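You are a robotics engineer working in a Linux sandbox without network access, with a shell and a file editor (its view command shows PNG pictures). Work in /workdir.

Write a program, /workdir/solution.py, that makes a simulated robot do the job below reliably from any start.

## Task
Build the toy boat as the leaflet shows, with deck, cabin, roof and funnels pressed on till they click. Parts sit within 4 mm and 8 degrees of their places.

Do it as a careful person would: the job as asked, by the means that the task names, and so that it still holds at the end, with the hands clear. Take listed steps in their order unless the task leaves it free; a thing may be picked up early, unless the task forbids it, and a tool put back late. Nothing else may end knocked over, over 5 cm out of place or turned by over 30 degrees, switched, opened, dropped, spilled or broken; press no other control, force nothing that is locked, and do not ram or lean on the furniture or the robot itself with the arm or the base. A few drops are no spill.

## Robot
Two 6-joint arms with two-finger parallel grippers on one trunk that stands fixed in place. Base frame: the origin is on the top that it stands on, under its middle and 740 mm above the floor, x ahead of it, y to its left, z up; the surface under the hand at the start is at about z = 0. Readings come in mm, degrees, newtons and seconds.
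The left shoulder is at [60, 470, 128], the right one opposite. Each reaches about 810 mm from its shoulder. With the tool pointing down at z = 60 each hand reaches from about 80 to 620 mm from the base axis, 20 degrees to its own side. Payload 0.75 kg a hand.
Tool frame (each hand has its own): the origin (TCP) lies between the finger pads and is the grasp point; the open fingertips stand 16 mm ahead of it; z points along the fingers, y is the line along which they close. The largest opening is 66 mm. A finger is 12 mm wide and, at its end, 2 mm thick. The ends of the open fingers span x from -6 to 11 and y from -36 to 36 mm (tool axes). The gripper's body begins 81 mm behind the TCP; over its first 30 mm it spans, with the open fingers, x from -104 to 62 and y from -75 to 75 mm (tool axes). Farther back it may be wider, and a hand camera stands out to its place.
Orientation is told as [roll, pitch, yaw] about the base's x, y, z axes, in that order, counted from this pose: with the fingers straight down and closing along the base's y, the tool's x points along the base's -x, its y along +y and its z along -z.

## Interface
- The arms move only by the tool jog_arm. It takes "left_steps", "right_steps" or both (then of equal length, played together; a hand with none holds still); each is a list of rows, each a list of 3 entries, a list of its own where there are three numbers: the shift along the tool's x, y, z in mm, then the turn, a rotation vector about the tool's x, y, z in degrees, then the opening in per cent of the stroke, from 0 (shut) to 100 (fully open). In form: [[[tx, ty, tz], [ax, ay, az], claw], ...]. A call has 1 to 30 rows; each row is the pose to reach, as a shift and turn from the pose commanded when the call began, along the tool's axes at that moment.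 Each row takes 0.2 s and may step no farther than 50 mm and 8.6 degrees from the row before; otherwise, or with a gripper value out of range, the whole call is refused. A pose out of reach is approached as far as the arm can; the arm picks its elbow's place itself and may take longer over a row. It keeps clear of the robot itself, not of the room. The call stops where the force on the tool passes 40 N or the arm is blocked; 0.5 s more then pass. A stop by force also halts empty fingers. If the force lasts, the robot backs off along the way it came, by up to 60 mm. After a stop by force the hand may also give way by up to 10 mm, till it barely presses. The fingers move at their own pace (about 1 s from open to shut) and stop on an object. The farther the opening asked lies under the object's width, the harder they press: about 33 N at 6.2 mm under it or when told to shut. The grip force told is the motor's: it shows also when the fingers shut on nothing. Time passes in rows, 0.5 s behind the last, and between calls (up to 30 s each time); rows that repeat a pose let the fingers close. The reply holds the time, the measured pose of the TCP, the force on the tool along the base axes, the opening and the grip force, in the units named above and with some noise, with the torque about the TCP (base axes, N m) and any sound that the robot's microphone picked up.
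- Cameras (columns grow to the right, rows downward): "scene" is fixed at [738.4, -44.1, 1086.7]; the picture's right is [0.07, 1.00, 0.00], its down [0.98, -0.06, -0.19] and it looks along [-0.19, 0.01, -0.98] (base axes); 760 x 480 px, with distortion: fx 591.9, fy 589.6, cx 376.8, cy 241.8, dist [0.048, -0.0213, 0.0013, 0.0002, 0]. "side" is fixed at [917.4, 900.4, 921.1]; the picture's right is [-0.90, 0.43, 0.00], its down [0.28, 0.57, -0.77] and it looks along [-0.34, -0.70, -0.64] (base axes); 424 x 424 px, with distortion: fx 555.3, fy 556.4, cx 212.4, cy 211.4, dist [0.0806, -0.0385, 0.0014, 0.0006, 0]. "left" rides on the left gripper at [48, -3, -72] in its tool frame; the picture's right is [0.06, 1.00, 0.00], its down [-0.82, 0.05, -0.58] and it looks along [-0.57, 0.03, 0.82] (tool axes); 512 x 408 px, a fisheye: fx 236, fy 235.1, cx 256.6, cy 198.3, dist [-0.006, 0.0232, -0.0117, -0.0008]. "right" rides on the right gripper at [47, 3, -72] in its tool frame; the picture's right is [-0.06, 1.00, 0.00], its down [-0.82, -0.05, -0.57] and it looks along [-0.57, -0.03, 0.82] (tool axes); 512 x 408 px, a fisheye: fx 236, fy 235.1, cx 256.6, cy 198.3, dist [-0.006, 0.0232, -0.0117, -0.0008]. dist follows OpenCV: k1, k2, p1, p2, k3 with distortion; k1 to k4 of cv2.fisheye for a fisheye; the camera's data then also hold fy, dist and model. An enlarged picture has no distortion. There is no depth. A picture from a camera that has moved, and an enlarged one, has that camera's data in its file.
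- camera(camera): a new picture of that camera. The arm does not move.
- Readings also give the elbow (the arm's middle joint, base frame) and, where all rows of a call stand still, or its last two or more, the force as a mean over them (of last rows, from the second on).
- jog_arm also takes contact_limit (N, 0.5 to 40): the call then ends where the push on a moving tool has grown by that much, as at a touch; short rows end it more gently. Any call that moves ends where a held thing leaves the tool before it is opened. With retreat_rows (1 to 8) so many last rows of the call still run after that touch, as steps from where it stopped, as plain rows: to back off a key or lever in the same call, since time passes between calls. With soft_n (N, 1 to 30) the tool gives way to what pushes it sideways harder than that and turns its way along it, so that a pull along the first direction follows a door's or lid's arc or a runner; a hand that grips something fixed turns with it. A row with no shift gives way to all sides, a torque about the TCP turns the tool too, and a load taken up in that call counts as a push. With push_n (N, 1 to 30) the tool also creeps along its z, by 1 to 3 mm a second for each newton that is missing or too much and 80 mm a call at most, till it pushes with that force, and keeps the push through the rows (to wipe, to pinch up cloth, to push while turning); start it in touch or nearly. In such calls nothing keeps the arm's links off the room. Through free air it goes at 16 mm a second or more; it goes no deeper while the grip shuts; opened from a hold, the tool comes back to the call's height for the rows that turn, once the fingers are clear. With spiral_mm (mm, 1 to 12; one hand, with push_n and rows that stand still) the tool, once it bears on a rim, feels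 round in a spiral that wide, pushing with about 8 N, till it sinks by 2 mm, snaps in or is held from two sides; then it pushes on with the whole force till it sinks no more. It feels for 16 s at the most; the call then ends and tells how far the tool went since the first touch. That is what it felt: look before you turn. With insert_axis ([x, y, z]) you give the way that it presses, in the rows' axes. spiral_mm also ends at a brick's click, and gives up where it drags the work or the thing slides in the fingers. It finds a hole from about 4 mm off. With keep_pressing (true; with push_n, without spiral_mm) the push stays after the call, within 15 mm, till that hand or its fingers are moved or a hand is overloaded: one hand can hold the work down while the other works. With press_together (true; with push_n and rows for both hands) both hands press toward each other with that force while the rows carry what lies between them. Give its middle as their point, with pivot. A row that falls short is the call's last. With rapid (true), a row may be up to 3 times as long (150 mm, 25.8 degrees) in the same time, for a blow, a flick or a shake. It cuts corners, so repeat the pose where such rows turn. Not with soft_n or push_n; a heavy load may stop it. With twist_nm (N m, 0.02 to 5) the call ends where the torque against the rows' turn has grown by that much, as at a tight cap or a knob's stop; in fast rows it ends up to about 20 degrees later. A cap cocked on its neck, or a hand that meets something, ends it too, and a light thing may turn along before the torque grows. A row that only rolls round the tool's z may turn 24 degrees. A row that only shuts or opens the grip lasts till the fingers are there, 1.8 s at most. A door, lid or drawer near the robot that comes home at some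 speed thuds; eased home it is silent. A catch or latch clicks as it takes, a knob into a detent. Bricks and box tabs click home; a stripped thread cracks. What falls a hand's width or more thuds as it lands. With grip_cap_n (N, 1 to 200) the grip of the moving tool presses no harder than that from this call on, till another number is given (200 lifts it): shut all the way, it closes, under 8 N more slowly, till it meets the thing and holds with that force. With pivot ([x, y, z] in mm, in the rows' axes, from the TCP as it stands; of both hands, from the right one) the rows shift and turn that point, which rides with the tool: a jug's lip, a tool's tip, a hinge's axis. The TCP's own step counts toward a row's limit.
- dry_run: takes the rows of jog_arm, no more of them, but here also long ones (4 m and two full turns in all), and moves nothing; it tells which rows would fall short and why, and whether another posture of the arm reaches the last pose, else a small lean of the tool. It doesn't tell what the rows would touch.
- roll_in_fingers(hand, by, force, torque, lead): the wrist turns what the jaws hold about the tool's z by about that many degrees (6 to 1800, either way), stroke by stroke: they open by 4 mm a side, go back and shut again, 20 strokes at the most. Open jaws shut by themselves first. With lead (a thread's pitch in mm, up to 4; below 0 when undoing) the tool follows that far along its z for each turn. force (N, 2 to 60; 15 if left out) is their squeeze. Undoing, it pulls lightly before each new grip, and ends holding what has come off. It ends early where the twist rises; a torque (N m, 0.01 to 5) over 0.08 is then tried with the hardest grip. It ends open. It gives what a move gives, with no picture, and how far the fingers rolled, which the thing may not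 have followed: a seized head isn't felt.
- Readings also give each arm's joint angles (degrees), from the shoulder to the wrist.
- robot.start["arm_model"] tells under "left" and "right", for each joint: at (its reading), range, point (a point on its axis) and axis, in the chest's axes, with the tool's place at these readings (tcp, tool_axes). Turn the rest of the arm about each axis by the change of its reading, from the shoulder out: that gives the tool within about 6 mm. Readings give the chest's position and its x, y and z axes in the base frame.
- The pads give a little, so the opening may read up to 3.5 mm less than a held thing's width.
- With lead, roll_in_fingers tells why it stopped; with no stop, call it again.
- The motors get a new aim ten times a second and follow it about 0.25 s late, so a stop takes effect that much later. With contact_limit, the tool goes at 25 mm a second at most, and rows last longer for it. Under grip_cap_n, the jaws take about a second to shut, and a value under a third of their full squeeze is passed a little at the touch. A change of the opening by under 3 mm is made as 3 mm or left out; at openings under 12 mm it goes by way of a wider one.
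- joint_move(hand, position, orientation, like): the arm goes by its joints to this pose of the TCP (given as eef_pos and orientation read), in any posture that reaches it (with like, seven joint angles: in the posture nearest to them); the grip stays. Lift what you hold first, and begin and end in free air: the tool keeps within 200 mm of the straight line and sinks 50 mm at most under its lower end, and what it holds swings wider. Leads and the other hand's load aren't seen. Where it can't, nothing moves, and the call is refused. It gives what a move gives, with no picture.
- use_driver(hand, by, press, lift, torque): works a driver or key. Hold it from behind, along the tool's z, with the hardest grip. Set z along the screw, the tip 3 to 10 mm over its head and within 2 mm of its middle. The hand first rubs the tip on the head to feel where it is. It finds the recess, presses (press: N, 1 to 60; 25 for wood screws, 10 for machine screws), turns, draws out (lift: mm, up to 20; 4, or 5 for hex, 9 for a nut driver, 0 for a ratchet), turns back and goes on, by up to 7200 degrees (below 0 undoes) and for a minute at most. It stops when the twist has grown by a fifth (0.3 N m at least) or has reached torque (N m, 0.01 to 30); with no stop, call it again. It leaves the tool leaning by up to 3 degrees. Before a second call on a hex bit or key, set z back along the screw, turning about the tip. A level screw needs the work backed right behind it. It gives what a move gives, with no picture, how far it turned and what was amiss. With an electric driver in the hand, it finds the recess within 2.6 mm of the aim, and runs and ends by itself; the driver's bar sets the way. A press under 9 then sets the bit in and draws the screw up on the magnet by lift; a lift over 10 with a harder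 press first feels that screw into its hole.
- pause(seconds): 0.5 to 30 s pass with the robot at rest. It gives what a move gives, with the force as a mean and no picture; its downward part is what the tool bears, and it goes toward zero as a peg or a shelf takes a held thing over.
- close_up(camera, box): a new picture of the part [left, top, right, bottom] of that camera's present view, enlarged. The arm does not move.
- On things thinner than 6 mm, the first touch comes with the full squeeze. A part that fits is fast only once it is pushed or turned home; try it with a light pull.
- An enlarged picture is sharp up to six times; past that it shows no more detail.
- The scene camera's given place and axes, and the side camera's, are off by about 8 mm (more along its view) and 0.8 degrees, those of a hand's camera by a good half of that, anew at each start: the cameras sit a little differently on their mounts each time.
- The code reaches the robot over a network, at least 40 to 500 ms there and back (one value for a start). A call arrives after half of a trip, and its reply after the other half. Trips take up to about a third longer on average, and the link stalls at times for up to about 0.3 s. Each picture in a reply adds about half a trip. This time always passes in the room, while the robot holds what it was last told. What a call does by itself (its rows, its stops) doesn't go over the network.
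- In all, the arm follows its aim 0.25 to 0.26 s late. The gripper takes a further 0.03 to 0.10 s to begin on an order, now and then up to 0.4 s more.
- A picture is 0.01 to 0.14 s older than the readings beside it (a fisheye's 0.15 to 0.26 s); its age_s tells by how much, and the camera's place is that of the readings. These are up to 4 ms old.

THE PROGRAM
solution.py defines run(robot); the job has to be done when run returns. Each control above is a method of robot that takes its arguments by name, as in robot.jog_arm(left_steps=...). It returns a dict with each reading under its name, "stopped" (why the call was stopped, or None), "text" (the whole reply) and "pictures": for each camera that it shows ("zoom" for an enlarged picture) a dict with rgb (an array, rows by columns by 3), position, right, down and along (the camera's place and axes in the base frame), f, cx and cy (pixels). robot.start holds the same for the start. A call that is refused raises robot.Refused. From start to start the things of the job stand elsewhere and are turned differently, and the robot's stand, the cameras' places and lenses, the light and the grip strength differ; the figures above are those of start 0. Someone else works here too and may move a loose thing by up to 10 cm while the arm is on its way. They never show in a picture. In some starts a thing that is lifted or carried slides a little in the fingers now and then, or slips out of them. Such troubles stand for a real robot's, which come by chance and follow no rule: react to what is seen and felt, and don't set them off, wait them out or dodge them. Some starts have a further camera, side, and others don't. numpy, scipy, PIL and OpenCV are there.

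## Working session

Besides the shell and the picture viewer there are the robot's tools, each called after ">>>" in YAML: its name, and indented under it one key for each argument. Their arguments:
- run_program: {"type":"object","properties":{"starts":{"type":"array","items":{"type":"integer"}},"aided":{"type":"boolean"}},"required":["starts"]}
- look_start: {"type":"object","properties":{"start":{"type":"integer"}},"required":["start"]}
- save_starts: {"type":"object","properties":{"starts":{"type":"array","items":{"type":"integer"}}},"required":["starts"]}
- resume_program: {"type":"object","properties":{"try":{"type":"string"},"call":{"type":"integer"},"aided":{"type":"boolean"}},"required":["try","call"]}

Start 0 reads:
time_s: 0.0
left_eef_pos: [329.9, 130.5, 241.2]
left_orientation: [0.6, 0.5, 0.0]
left_wrist_force: [0.6, 0.9, -0.3]
left_torque: [0.01, -0.01, 0.02]
left_grip_width: 66.0
left_grip_force: 0.0
left_joint angles: [51.5, 15.8, 0.0, 66.4, 0.0, 98.6, 51.5]
left_elbow: [147.0, 361.1, 400.1]
right_eef_pos: [331.8, -125.8, 220.4]
right_orientation: [-0.6, 0.3, 0.1]
right_wrist_force: [0.4, 0.5, 0.5]
right_torque: [0.0, 0.0, 0.0]
right_grip_width: 66.0
right_grip_force: 0.1
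right_joint angles: [51.8, 16.4, 0.0, 69.6, -0.1, 94.7, 51.7]
right_elbow: [148.1, -359.0, 399.0]
chest position: [0.2, 0.1, 128.1]
chest axes: [[1.0, 0.0, 0.0], [0.0, 1.0, 0.0], [0.0, 0.0, 1.0]]
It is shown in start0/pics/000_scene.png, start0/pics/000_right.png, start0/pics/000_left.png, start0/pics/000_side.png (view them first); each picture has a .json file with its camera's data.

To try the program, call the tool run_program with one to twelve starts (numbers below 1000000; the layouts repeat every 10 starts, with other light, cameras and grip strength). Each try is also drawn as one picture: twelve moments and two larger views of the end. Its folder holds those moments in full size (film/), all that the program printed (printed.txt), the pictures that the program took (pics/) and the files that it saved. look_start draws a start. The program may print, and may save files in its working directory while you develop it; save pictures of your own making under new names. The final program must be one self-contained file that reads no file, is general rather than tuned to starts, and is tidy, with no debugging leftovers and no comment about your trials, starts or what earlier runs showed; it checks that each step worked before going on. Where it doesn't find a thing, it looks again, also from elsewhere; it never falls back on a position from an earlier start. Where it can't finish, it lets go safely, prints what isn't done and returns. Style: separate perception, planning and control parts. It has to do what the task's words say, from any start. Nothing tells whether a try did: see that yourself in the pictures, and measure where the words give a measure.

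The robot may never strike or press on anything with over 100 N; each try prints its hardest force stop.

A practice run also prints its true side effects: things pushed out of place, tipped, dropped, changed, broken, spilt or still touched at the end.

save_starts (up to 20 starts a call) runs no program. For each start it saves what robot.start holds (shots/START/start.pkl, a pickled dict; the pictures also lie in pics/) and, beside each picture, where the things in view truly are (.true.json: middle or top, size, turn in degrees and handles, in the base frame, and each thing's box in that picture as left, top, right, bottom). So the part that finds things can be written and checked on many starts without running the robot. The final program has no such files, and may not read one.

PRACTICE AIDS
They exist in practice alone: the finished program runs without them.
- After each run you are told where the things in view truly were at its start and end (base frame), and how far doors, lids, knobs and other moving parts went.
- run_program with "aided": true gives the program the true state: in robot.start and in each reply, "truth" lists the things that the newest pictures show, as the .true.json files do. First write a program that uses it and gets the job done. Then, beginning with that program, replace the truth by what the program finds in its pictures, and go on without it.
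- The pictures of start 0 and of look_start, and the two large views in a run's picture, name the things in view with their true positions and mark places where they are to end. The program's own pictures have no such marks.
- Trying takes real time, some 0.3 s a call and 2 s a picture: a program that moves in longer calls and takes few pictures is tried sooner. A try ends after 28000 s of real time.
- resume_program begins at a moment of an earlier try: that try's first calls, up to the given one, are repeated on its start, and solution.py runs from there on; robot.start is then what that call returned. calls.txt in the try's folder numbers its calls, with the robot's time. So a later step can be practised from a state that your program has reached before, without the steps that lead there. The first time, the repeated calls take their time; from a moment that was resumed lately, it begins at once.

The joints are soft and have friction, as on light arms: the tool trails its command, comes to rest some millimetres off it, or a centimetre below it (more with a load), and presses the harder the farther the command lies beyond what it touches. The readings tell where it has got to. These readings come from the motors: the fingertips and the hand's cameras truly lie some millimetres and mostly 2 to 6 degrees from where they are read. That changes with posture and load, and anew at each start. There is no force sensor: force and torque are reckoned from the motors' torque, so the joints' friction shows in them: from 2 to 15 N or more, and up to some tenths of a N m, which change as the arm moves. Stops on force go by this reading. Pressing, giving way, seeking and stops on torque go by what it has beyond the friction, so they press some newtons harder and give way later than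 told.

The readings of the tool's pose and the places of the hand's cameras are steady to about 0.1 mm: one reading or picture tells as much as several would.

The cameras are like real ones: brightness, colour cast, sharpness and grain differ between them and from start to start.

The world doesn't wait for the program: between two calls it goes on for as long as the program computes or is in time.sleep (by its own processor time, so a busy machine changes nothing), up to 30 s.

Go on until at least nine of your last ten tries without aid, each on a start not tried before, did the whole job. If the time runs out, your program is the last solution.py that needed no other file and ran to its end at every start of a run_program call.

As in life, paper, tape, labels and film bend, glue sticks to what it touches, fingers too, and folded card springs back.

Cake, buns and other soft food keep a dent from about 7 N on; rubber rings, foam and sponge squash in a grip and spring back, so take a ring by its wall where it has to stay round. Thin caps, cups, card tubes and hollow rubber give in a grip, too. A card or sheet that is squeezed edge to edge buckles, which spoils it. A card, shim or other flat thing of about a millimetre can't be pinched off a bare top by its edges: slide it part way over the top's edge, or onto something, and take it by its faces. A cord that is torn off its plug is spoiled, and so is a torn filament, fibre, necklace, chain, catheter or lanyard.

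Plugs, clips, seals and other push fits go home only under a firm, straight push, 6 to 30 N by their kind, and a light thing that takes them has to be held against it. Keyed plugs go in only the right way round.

```bash
cd /workdir; ls -laR . | head -60; for f in start0/pics/*.json; do echo $f; cat $f; echo; done; nproc; free -g; python3 -c "import cv2, scipy, numpy; print(cv2.__version__, scipy.__version__, numpy.__version__)"; python3 --version; pip list 2>/dev/null
```

```text
.:
total 16
drwxr-xr-x  4 agent agent 4096 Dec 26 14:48 .
drwxr-xr-x 22 root  root  4096 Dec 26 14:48 ..
drwxr-xr-x  2 agent agent 4096 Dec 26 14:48 pics
drwxr-xr-x  3 agent agent 4096 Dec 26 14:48 start0

./pics:
total 8
drwxr-xr-x 2 agent agent 4096 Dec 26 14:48 .
drwxr-xr-x 4 agent agent 4096 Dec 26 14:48 ..

./start0:
total 12
drwxr-xr-x 3 agent agent 4096 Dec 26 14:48 .
drwxr-xr-x 4 agent agent 4096 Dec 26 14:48 ..
drwxr-xr-x 2 agent agent 4096 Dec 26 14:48 pics

./start0/pics:
total 1356
drwxr-xr-x 2 agent agent   4096 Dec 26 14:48 .
drwxr-xr-x 3 agent agent   4096 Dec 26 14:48 ..
-rw-r--r-- 1 agent agent    272 Jan  1  1970 000_left.json
-rw-r--r-- 1 agent agent 289666 Jan  1  1970 000_left.png
-rw-r--r-- 1 agent agent    275 Jan  1  1970 000_right.json
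-rw-r--r-- 1 agent agent 258816 Jan  1  1970 000_right.png
-rw-r--r-- 1 agent agent    270 Jan  1  1970 000_scene.json
-rw-r--r-- 1 agent agent 534036 Jan  1  1970 000_scene.png
-rw-r--r-- 1 agent agent    273 Jan  1  1970 000_side.json
-rw-r--r-- 1 agent agent 272353 Jan  1  1970 000_side.png
start0/pics/000_left.json
{"position": [283.6, 127.7, 311.9], "right": [-0.0603, 0.9981, 0.0119], "down": [0.8212, 0.0428, 0.5689], "along": [0.5674, 0.0442, -0.8223], "f": 236.0, "cx": 256.6, "cy": 198.3, "fy": 235.1, "dist": [-0.006, 0.0232, -0.0117, -0.0008], "model": "fisheye", "age_s": 0.194}
start0/pics/000_right.json
{"position": [283.8, -120.8, 291.6], "right": [0.0586, 0.9982, -0.0097], "down": [0.8197, -0.0425, 0.5713], "along": [0.5698, -0.0414, -0.8208], "f": 236.0, "cx": 256.6, "cy": 198.3, "fy": 235.1, "dist": [-0.006, 0.0232, -0.0117, -0.0008], "model": "fisheye", "age_s": 0.195}
start0/pics/000_scene.json
{"position": [738.4, -44.1, 1086.7], "right": [0.065, 0.9979, 0.0], "down": [0.9796, -0.0638, -0.1905], "along": [-0.1901, 0.0124, -0.9817], "f": 591.9, "cx": 376.8, "cy": 241.8, "fy": 589.6, "dist": [0.048, -0.0213, 0.0013, 0.0002, 0], "model": "radial", "age_s": 0.02}
start0/pics/000_side.json
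{"position": [917.4, 900.4, 921.1], "right": [-0.9006, 0.4346, 0.0], "down": [0.2763, 0.5725, -0.7719], "along": [-0.3355, -0.6952, -0.6357], "f": 555.3, "cx": 212.4, "cy": 211.4, "fy": 556.4, "dist": [0.0806, -0.0385, 0.0014, 0.0006, 0], "model": "radial", "age_s": 0.021}
2
               total        used        free      shared  buff/cache   available
Mem:               3           0           3           0           0           3
Swap:              0           0           0
4.12.0 1.16.1 2.3.5
Python 3.13.15
```

View /workdir/start0/pics/000_scene.png

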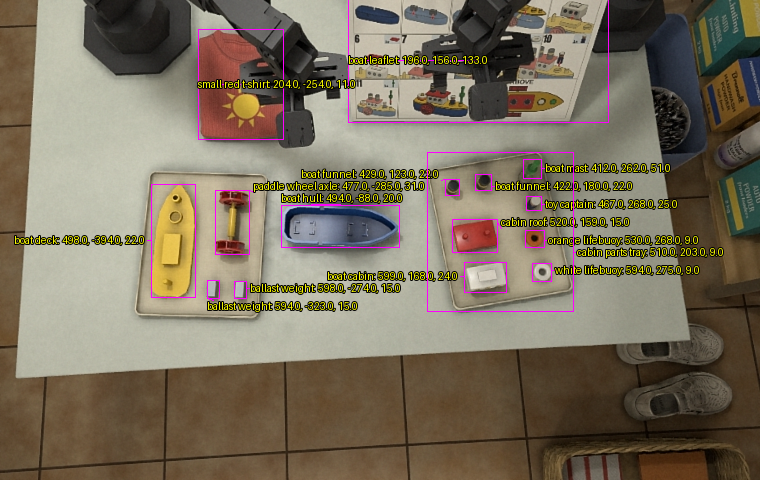

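View /workdir/start0/pics/000_right.png

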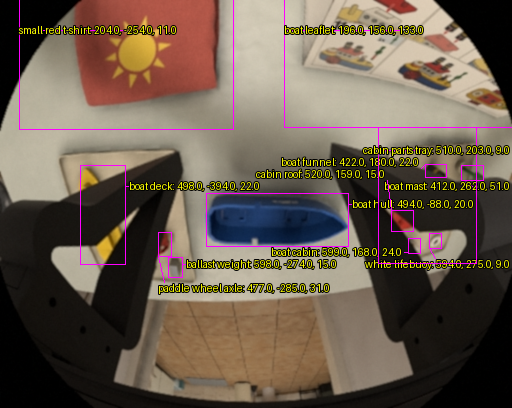

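View /workdir/start0/pics/000_left.png

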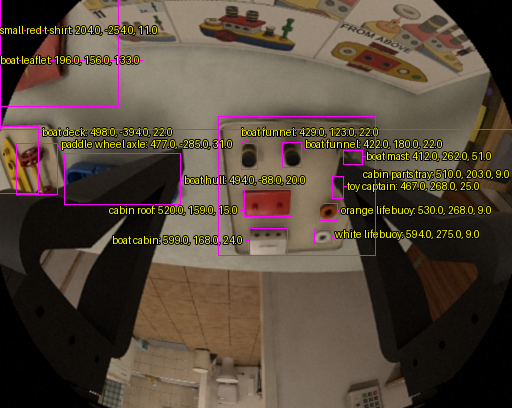

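View /workdir/start0/pics/000_side.png

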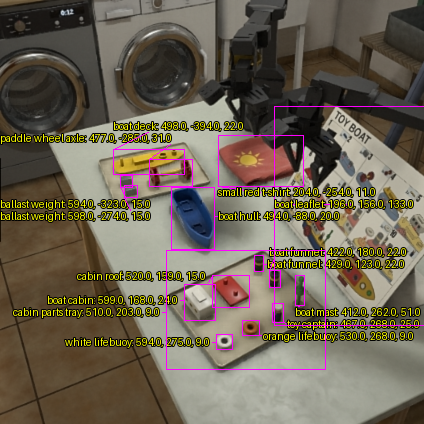

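>>> save_starts:
  starts: [0,1,2,3,4,5,6,7,8,9,10,11,12,13,14,15,16,17,18,19]

```text
shots/0: start.pkl, pics/000_scene.true.json, pics/000_right.true.json, pics/000_left.true.json, pics/000_side.true.json
shots/1: start.pkl, pics/000_scene.true.json, pics/000_right.true.json, pics/000_left.true.json, pics/000_side.true.json
shots/2: start.pkl, pics/000_scene.true.json, pics/000_right.true.json, pics/000_left.true.json, pics/000_side.true.json
shots/3: start.pkl, pics/000_scene.true.json, pics/000_right.true.json, pics/000_left.true.json, pics/000_side.true.json
shots/4: start.pkl, pics/000_scene.true.json, pics/000_right.true.json, pics/000_left.true.json, pics/000_side.true.json
shots/5: start.pkl, pics/000_scene.true.json, pics/000_right.true.json, pics/000_left.true.json, pics/000_side.true.json
shots/6: start.pkl, pics/000_scene.true.json, pics/000_right.true.json, pics/000_left.true.json, pics/000_side.true.json
shots/7: start.pkl, pics/000_scene.true.json, pics/000_right.true.json, pics/000_left.true.json, pics/000_side.true.json
shots/8: start.pkl, pics/000_scene.true.json, pics/000_right.true.json, pics/000_left.true.json, pics/000_side.true.json
shots/9: start.pkl, pics/000_scene.true.json, pics/000_right.true.json, pics/000_left.true.json, pics/000_side.true.json
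shots/10: start.pkl, pics/000_scene.true.json, pics/000_right.true.json, pics/000_left.true.json, pics/000_side.true.json
shots/11: start.pkl, pics/000_scene.true.json, pics/000_right.true.json, pics/000_left.true.json, pics/000_side.true.json
shots/12: start.pkl, pics/000_scene.true.json, pics/000_right.true.json, pics/000_left.true.json, pics/000_side.true.json
shots/13: start.pkl, pics/000_scene.true.json, pics/000_right.true.json, pics/000_left.true.json, pics/000_side.true.json
shots/14: start.pkl, pics/000_scene.true.json, pics/000_right.true.json, pics/000_left.true.json, pics/000_side.true.json
shots/15: start.pkl, pics/000_scene.true.json, pics/000_right.true.json, pics/000_left.true.json, pics/000_side.true.json
shots/16: start.pkl, pics/000_scene.true.json, pics/000_right.true.json, pics/000_left.true.json, pics/000_side.true.json
shots/17: start.pkl, pics/000_scene.true.json, pics/000_right.true.json, pics/000_left.true.json, pics/000_side.true.json
shots/18: start.pkl, pics/000_scene.true.json, pics/000_right.true.json, pics/000_left.true.json, pics/000_side.true.json
shots/19: start.pkl, pics/000_scene.true.json, pics/000_right.true.json, pics/000_left.true.json, pics/000_side.true.json
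```

```bash
cd /workdir; ls shots/0 shots/0/pics; cat shots/0/pics/000_scene.true.json; echo; python3 -c "
import pickle
s=pickle.load(open('shots/0/start.pkl','rb'))
for k,v in s.items():
    if k=='pictures':
        for c,p in v.items(): print(c,{a:(b.shape if a=='rgb' else b) for a,b in p.items()})
    else: print(k,':',v)
"
```

```text
shots/0:
pics
start.pkl

shots/0/pics:
000_left.json
000_left.png
000_left.true.json
000_right.json
000_right.png
000_right.true.json
000_scene.json
000_scene.png
000_scene.true.json
000_side.json
000_side.png
000_side.true.json
{"time_s": 0.0, "things": [{"name": "boat hull", "centre": [494.0, -88.0, 20.0], "size": [210.0, 70.0, 40.0], "yaw": 85.0, "tilt": 0, "foot_top_z": [0.0, 40.0], "box": [281, 205, 399, 247]}, {"name": "ballast weight", "centre": [594.0, -323.0, 15.0], "size": [30.0, 16.0, 22.0], "yaw": 175.0, "tilt": 0, "foot_top_z": [4.0, 26.0], "box": [207, 280, 219, 298]}, {"name": "ballast weight", "centre": [598.0, -274.0, 15.0], "size": [30.0, 16.0, 22.0], "yaw": 175.0, "tilt": 0, "foot_top_z": [4.0, 26.0], "box": [234, 281, 246, 298]}, {"name": "paddle wheel axle", "centre": [477.0, -285.0, 31.0], "size": [107.0, 52.0, 52.0], "yaw": 175.0, "tilt": 0, "foot_top_z": [5.0, 57.0], "box": [215, 190, 249, 254]}, {"name": "boat mast", "centre": [412.0, 262.0, 51.0], "size": [19.0, 19.0, 93.0], "yaw": 97.0, "tilt": 0, "foot_top_z": [4.0, 97.0], "box": [523, 159, 541, 178]}, {"name": "toy captain", "centre": [467.0, 268.0, 25.0], "size": [18.0, 18.0, 41.0], "yaw": 97.0, "tilt": 0, "foot_top_z": [4.0, 45.0], "box": [526, 196, 541, 210]}, {"name": "orange lifebuoy", "centre": [530.0, 268.0, 9.0], "size": [33.0, 31.0, 10.0], "yaw": 97.0, "tilt": 0, "foot_top_z": [4.0, 14.0], "box": [525, 230, 544, 247]}, {"name": "white lifebuoy",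 "centre": [594.0, 275.0, 9.0], "size": [33.0, 31.0, 10.0], "yaw": 97.0, "tilt": 0, "foot_top_z": [4.0, 14.0], "box": [532, 263, 551, 281]}, {"name": "boat deck", "centre": [498.0, -394.0, 22.0], "size": [210.0, 70.0, 35.0], "yaw": 175.0, "tilt": 0, "foot_top_z": [4.0, 39.0], "box": [151, 184, 195, 297]}, {"name": "boat cabin", "centre": [599.0, 168.0, 24.0], "size": [66.0, 40.0, 39.0], "yaw": 97.0, "tilt": 0, "foot_top_z": [4.0, 43.0], "box": [464, 262, 506, 292]}, {"name": "cabin roof", "centre": [520.0, 159.0, 15.0], "size": [76.0, 50.0, 22.0], "yaw": 97.0, "tilt": 0, "foot_top_z": [4.0, 26.0], "box": [452, 219, 497, 252]}, {"name": "boat funnel", "centre": [429.0, 123.0, 22.0], "size": [21.0, 21.0, 36.0], "yaw": 97.0, "tilt": 0, "foot_top_z": [4.0, 40.0], "box": [445, 179, 459, 195]}, {"name": "boat funnel", "centre": [422.0, 180.0, 22.0], "size": [21.0, 21.0, 36.0], "yaw": 97.0, "tilt": 0, "foot_top_z": [4.0, 40.0], "box": [475, 174, 491, 190]}, {"name": "boat leaflet", "centre": [196.0, 156.0, 133.0], "size": [420.0, 193.0, 265.0], "yaw": 87.0, "tilt": 0, "foot_top_z": [0.0, 265.0], "box": [348, -2, 608, 122]}, {"name": "small red t-shirt", "centre": [204.0, -254.0, 11.0], "corners": [[304.0, -164.0, 17.0], [101.0, -157.0, 2.0], [104.0, -349.0, 10.0], [299.0, -342.0, 19.0]], "top_z": 34.0, "own_corners": [[95.0, -281.0, 12.0], [95.0, -207.0, 8.0], [174.0, -188.0, 9.0], [176.0, -319.0, 11.0]], "lies_open": 0.27, "neck": [92.0, -259.0, 8.0], "box": [198, 29, 283, 139]}, {"name": "cabin parts tray", "centre": [510.0, 203.0, 9.0], "size": [220.0, 270.0, 18.0], "yaw": 97.0, "tilt": 0, "foot_top_z": [0.0, 18.0], "box": [427, 152, 573, 311]}]}
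stopped : None
text : time_s: 0.0
left_eef_pos: [329.9, 130.5, 241.2]
left_orientation: [0.6, 0.5, 0.0]
left_wrist_force: [0.6, 0.9, -0.3]
left_torque: [0.01, -0.01, 0.02]
left_grip_width: 66.0
left_grip_force: 0.0
left_joint angles: [51.5, 15.8, 0.0, 66.4, 0.0, 98.6, 51.5]
left_elbow: [147.0, 361.1, 400.1]
right_eef_pos: [331.8, -125.8, 220.4]
right_orientation: [-0.6, 0.3, 0.1]
right_wrist_force: [0.4, 0.5, 0.5]
right_torque: [0.0, 0.0, 0.0]
right_grip_width: 66.0
right_grip_force: 0.1
right_joint angles: [51.8, 16.4, 0.0, 69.6, -0.1, 94.7, 51.7]
right_elbow: [148.1, -359.0, 399.0]
chest position: [0.2, 0.1, 128.1]
chest axes: [[1.0, 0.0, 0.0], [0.0, 1.0, 0.0], [0.0, 0.0, 1.0]]
time_s : 0.0
left_eef_pos : [329.9, 130.5, 241.2]
left_orientation : [0.6, 0.5, 0.0]
left_wrist_force : [0.6, 0.9, -0.3]
left_torque : [0.01, -0.01, 0.02]
left_grip_width : 66.0
left_grip_force : 0.0
left_joint angles : [51.5, 15.8, 0.0, 66.4, 0.0, 98.6, 51.5]
left_elbow : [147.0, 361.1, 400.1]
right_eef_pos : [331.8, -125.8, 220.4]
right_orientation : [-0.6, 0.3, 0.1]
right_wrist_force : [0.4, 0.5, 0.5]
right_torque : [0.0, 0.0, 0.0]
right_grip_width : 66.0
right_grip_force : 0.1
right_joint angles : [51.8, 16.4, 0.0, 69.6, -0.1, 94.7, 51.7]
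right_elbow : [148.1, -359.0, 399.0]
chest position : [0.2, 0.1, 128.1]
chest axes : [[1.0, 0.0, 0.0], [0.0, 1.0, 0.0], [0.0, 0.0, 1.0]]
scene {'position': array([ 738.4,  -44.1, 1086.7]), 'right': array([0.065 , 0.9979, 0.    ]), 'down': array([ 0.9796, -0.0638, -0.1905]), 'along': array([-0.1901,  0.0124, -0.9817]), 'f': 591.9, 'cx': 376.8, 'cy': 241.8, 'fy': 589.6, 'dist': array([ 0.048 , -0.0213,  0.0013,  0.0002,  0.    ]), 'model': 'radial', 'age_s': 0.02, 'rgb': (480, 760, 3)}
right {'position': array([ 283.8, -120.8,  291.6]), 'right': array([ 0.0586,  0.9982, -0.0097]), 'down': array([ 0.8197, -0.0425,  0.5713]), 'along': array([ 0.5698, -0.0414, -0.8208]), 'f': 236.0, 'cx': 256.6, 'cy': 198.3, 'fy': 235.1, 'dist': array([-0.006 ,  0.0232, -0.0117, -0.0008]), 'model': 'fisheye', 'age_s': 0.195, 'rgb': (408, 512, 3)}
left {'position': array([283.6, 127.7, 311.9]), 'right': array([-0.0603,  0.9981,  0.0119]), 'down': array([0.8212, 0.0428, 0.5689]), 'along': array([ 0.5674,  0.0442, -0.8223]), 'f': 236.0, 'cx': 256.6, 'cy': 198.3, 'fy': 235.1, 'dist': array([-0.006 ,  0.0232, -0.0117, -0.0008]), 'model': 'fisheye', 'age_s': 0.194, 'rgb': (408, 512, 3)}
side {'position': array([917.4, 900.4, 921.1]), 'right': array([-0.9006,  0.4346,  0.    ]), 'down': array([ 0.2763,  0.5725, -0.7719]), 'along': array([-0.3355, -0.6952, -0.6357]), 'f': 555.3, 'cx': 212.4, 'cy': 211.4, 'fy': 556.4, 'dist': array([ 0.0806, -0.0385,  0.0014,  0.0006,  0.    ]), 'model': 'radial', 'age_s': 0.021, 'rgb': (424, 424, 3)}
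arm_model : {'left': {'at': [51.53, 15.84, 0.0, 66.41, 0.02, 98.55, 51.49], 'range': [[-175.0, 175.0], [-104.0, 70.0], [0.0, 0.0], [2.0, 178.0], [-175.0, 175.0], [-105.0, 126.0], [-175.0, 175.0]], 'point': [[60.0, 470.0, -48.0], [60.0, 470.0, 0.0], [60.0, 470.0, 0.0], [146.6, 361.1, 272.4], [269.9, 205.9, 299.4], [331.5, 128.3, 312.9], [330.6, 129.5, 208.1]], 'axis': [[0.0, 0.0, -1.0], [0.7829, 0.6221, 0.0], [0.0, 0.0, 0.0], [0.7829, 0.6221, 0.0], [-0.6165, 0.7757, -0.1349], [0.7829, 0.6221, -0.0003], [0.0089, -0.0108, 0.9999]], 'slides': [False, False, False, False, False, False, False], 'tcp': [329.8, 130.5, 113.1], 'tool_axes': [[-1.0, -0.0001, 0.0081], [0.0, 0.9999, 0.0108], [-0.0081, 0.0108, -0.9999]]}, 'right': {'at': [51.77, 16.38, 0.0, 69.62, -0.08, 94.71, 51.66], 'range': [[-175.0, 175.0], [-104.0, 70.0], [0.0, 0.0], [2.0, 178.0], [-175.0, 175.0], [-105.0, 126.0], [-175.0, 175.0]], 'point': [[60.0, -470.0, -48.0], [60.0, -470.0, 0.0], [60.0, -470.0, 0.0], [147.7, -358.7, 271.1], [271.2, -202.0, 285.1], [332.9, -123.6, 292.0], [332.2, -124.7, 187.3]], 'axis': [[0.0, 0.0, 1.0], [-0.7855, 0.6189, 0.0], [0.0, 0.0, 0.0], [-0.7855, 0.6189, 0.0], [0.6173, 0.7836, 0.0699], [-0.7854, 0.6189, -0.0014], [-0.0064, -0.0105, -0.9999]], 'slides': [False, False, False, False, False, False, False], 'tcp': [331.7, -125.7, 92.3], 'tool_axes': [[-1.0, -0.001, 0.0057], [-0.001, 0.9999, -0.0105], [-0.0056, -0.0105, -0.9999]]}}
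```

```bash
cd /workdir; mkdir -p v; python3 -c "
import cv2,numpy as np
ims=[cv2.imread(f'shots/{i}/pics/000_scene.png') for i in range(10)]
print([i.shape for i in ims])
import glob
for k in range(0,10,4):
    a=ims[k:k+4]
    while len(a)<4:a.append(np.zeros_like(a[0]))
    cv2.imwrite(f'v/m{k}.png',np.vstack([np.hstack(a[:2]),np.hstack(a[2:])]))
"
```

```text
[(480, 760, 3), (480, 760, 3), (480, 760, 3), (480, 760, 3), (480, 760, 3), (480, 760, 3), (480, 760, 3), (480, 760, 3), (480, 760, 3), (480, 760, 3)]
```

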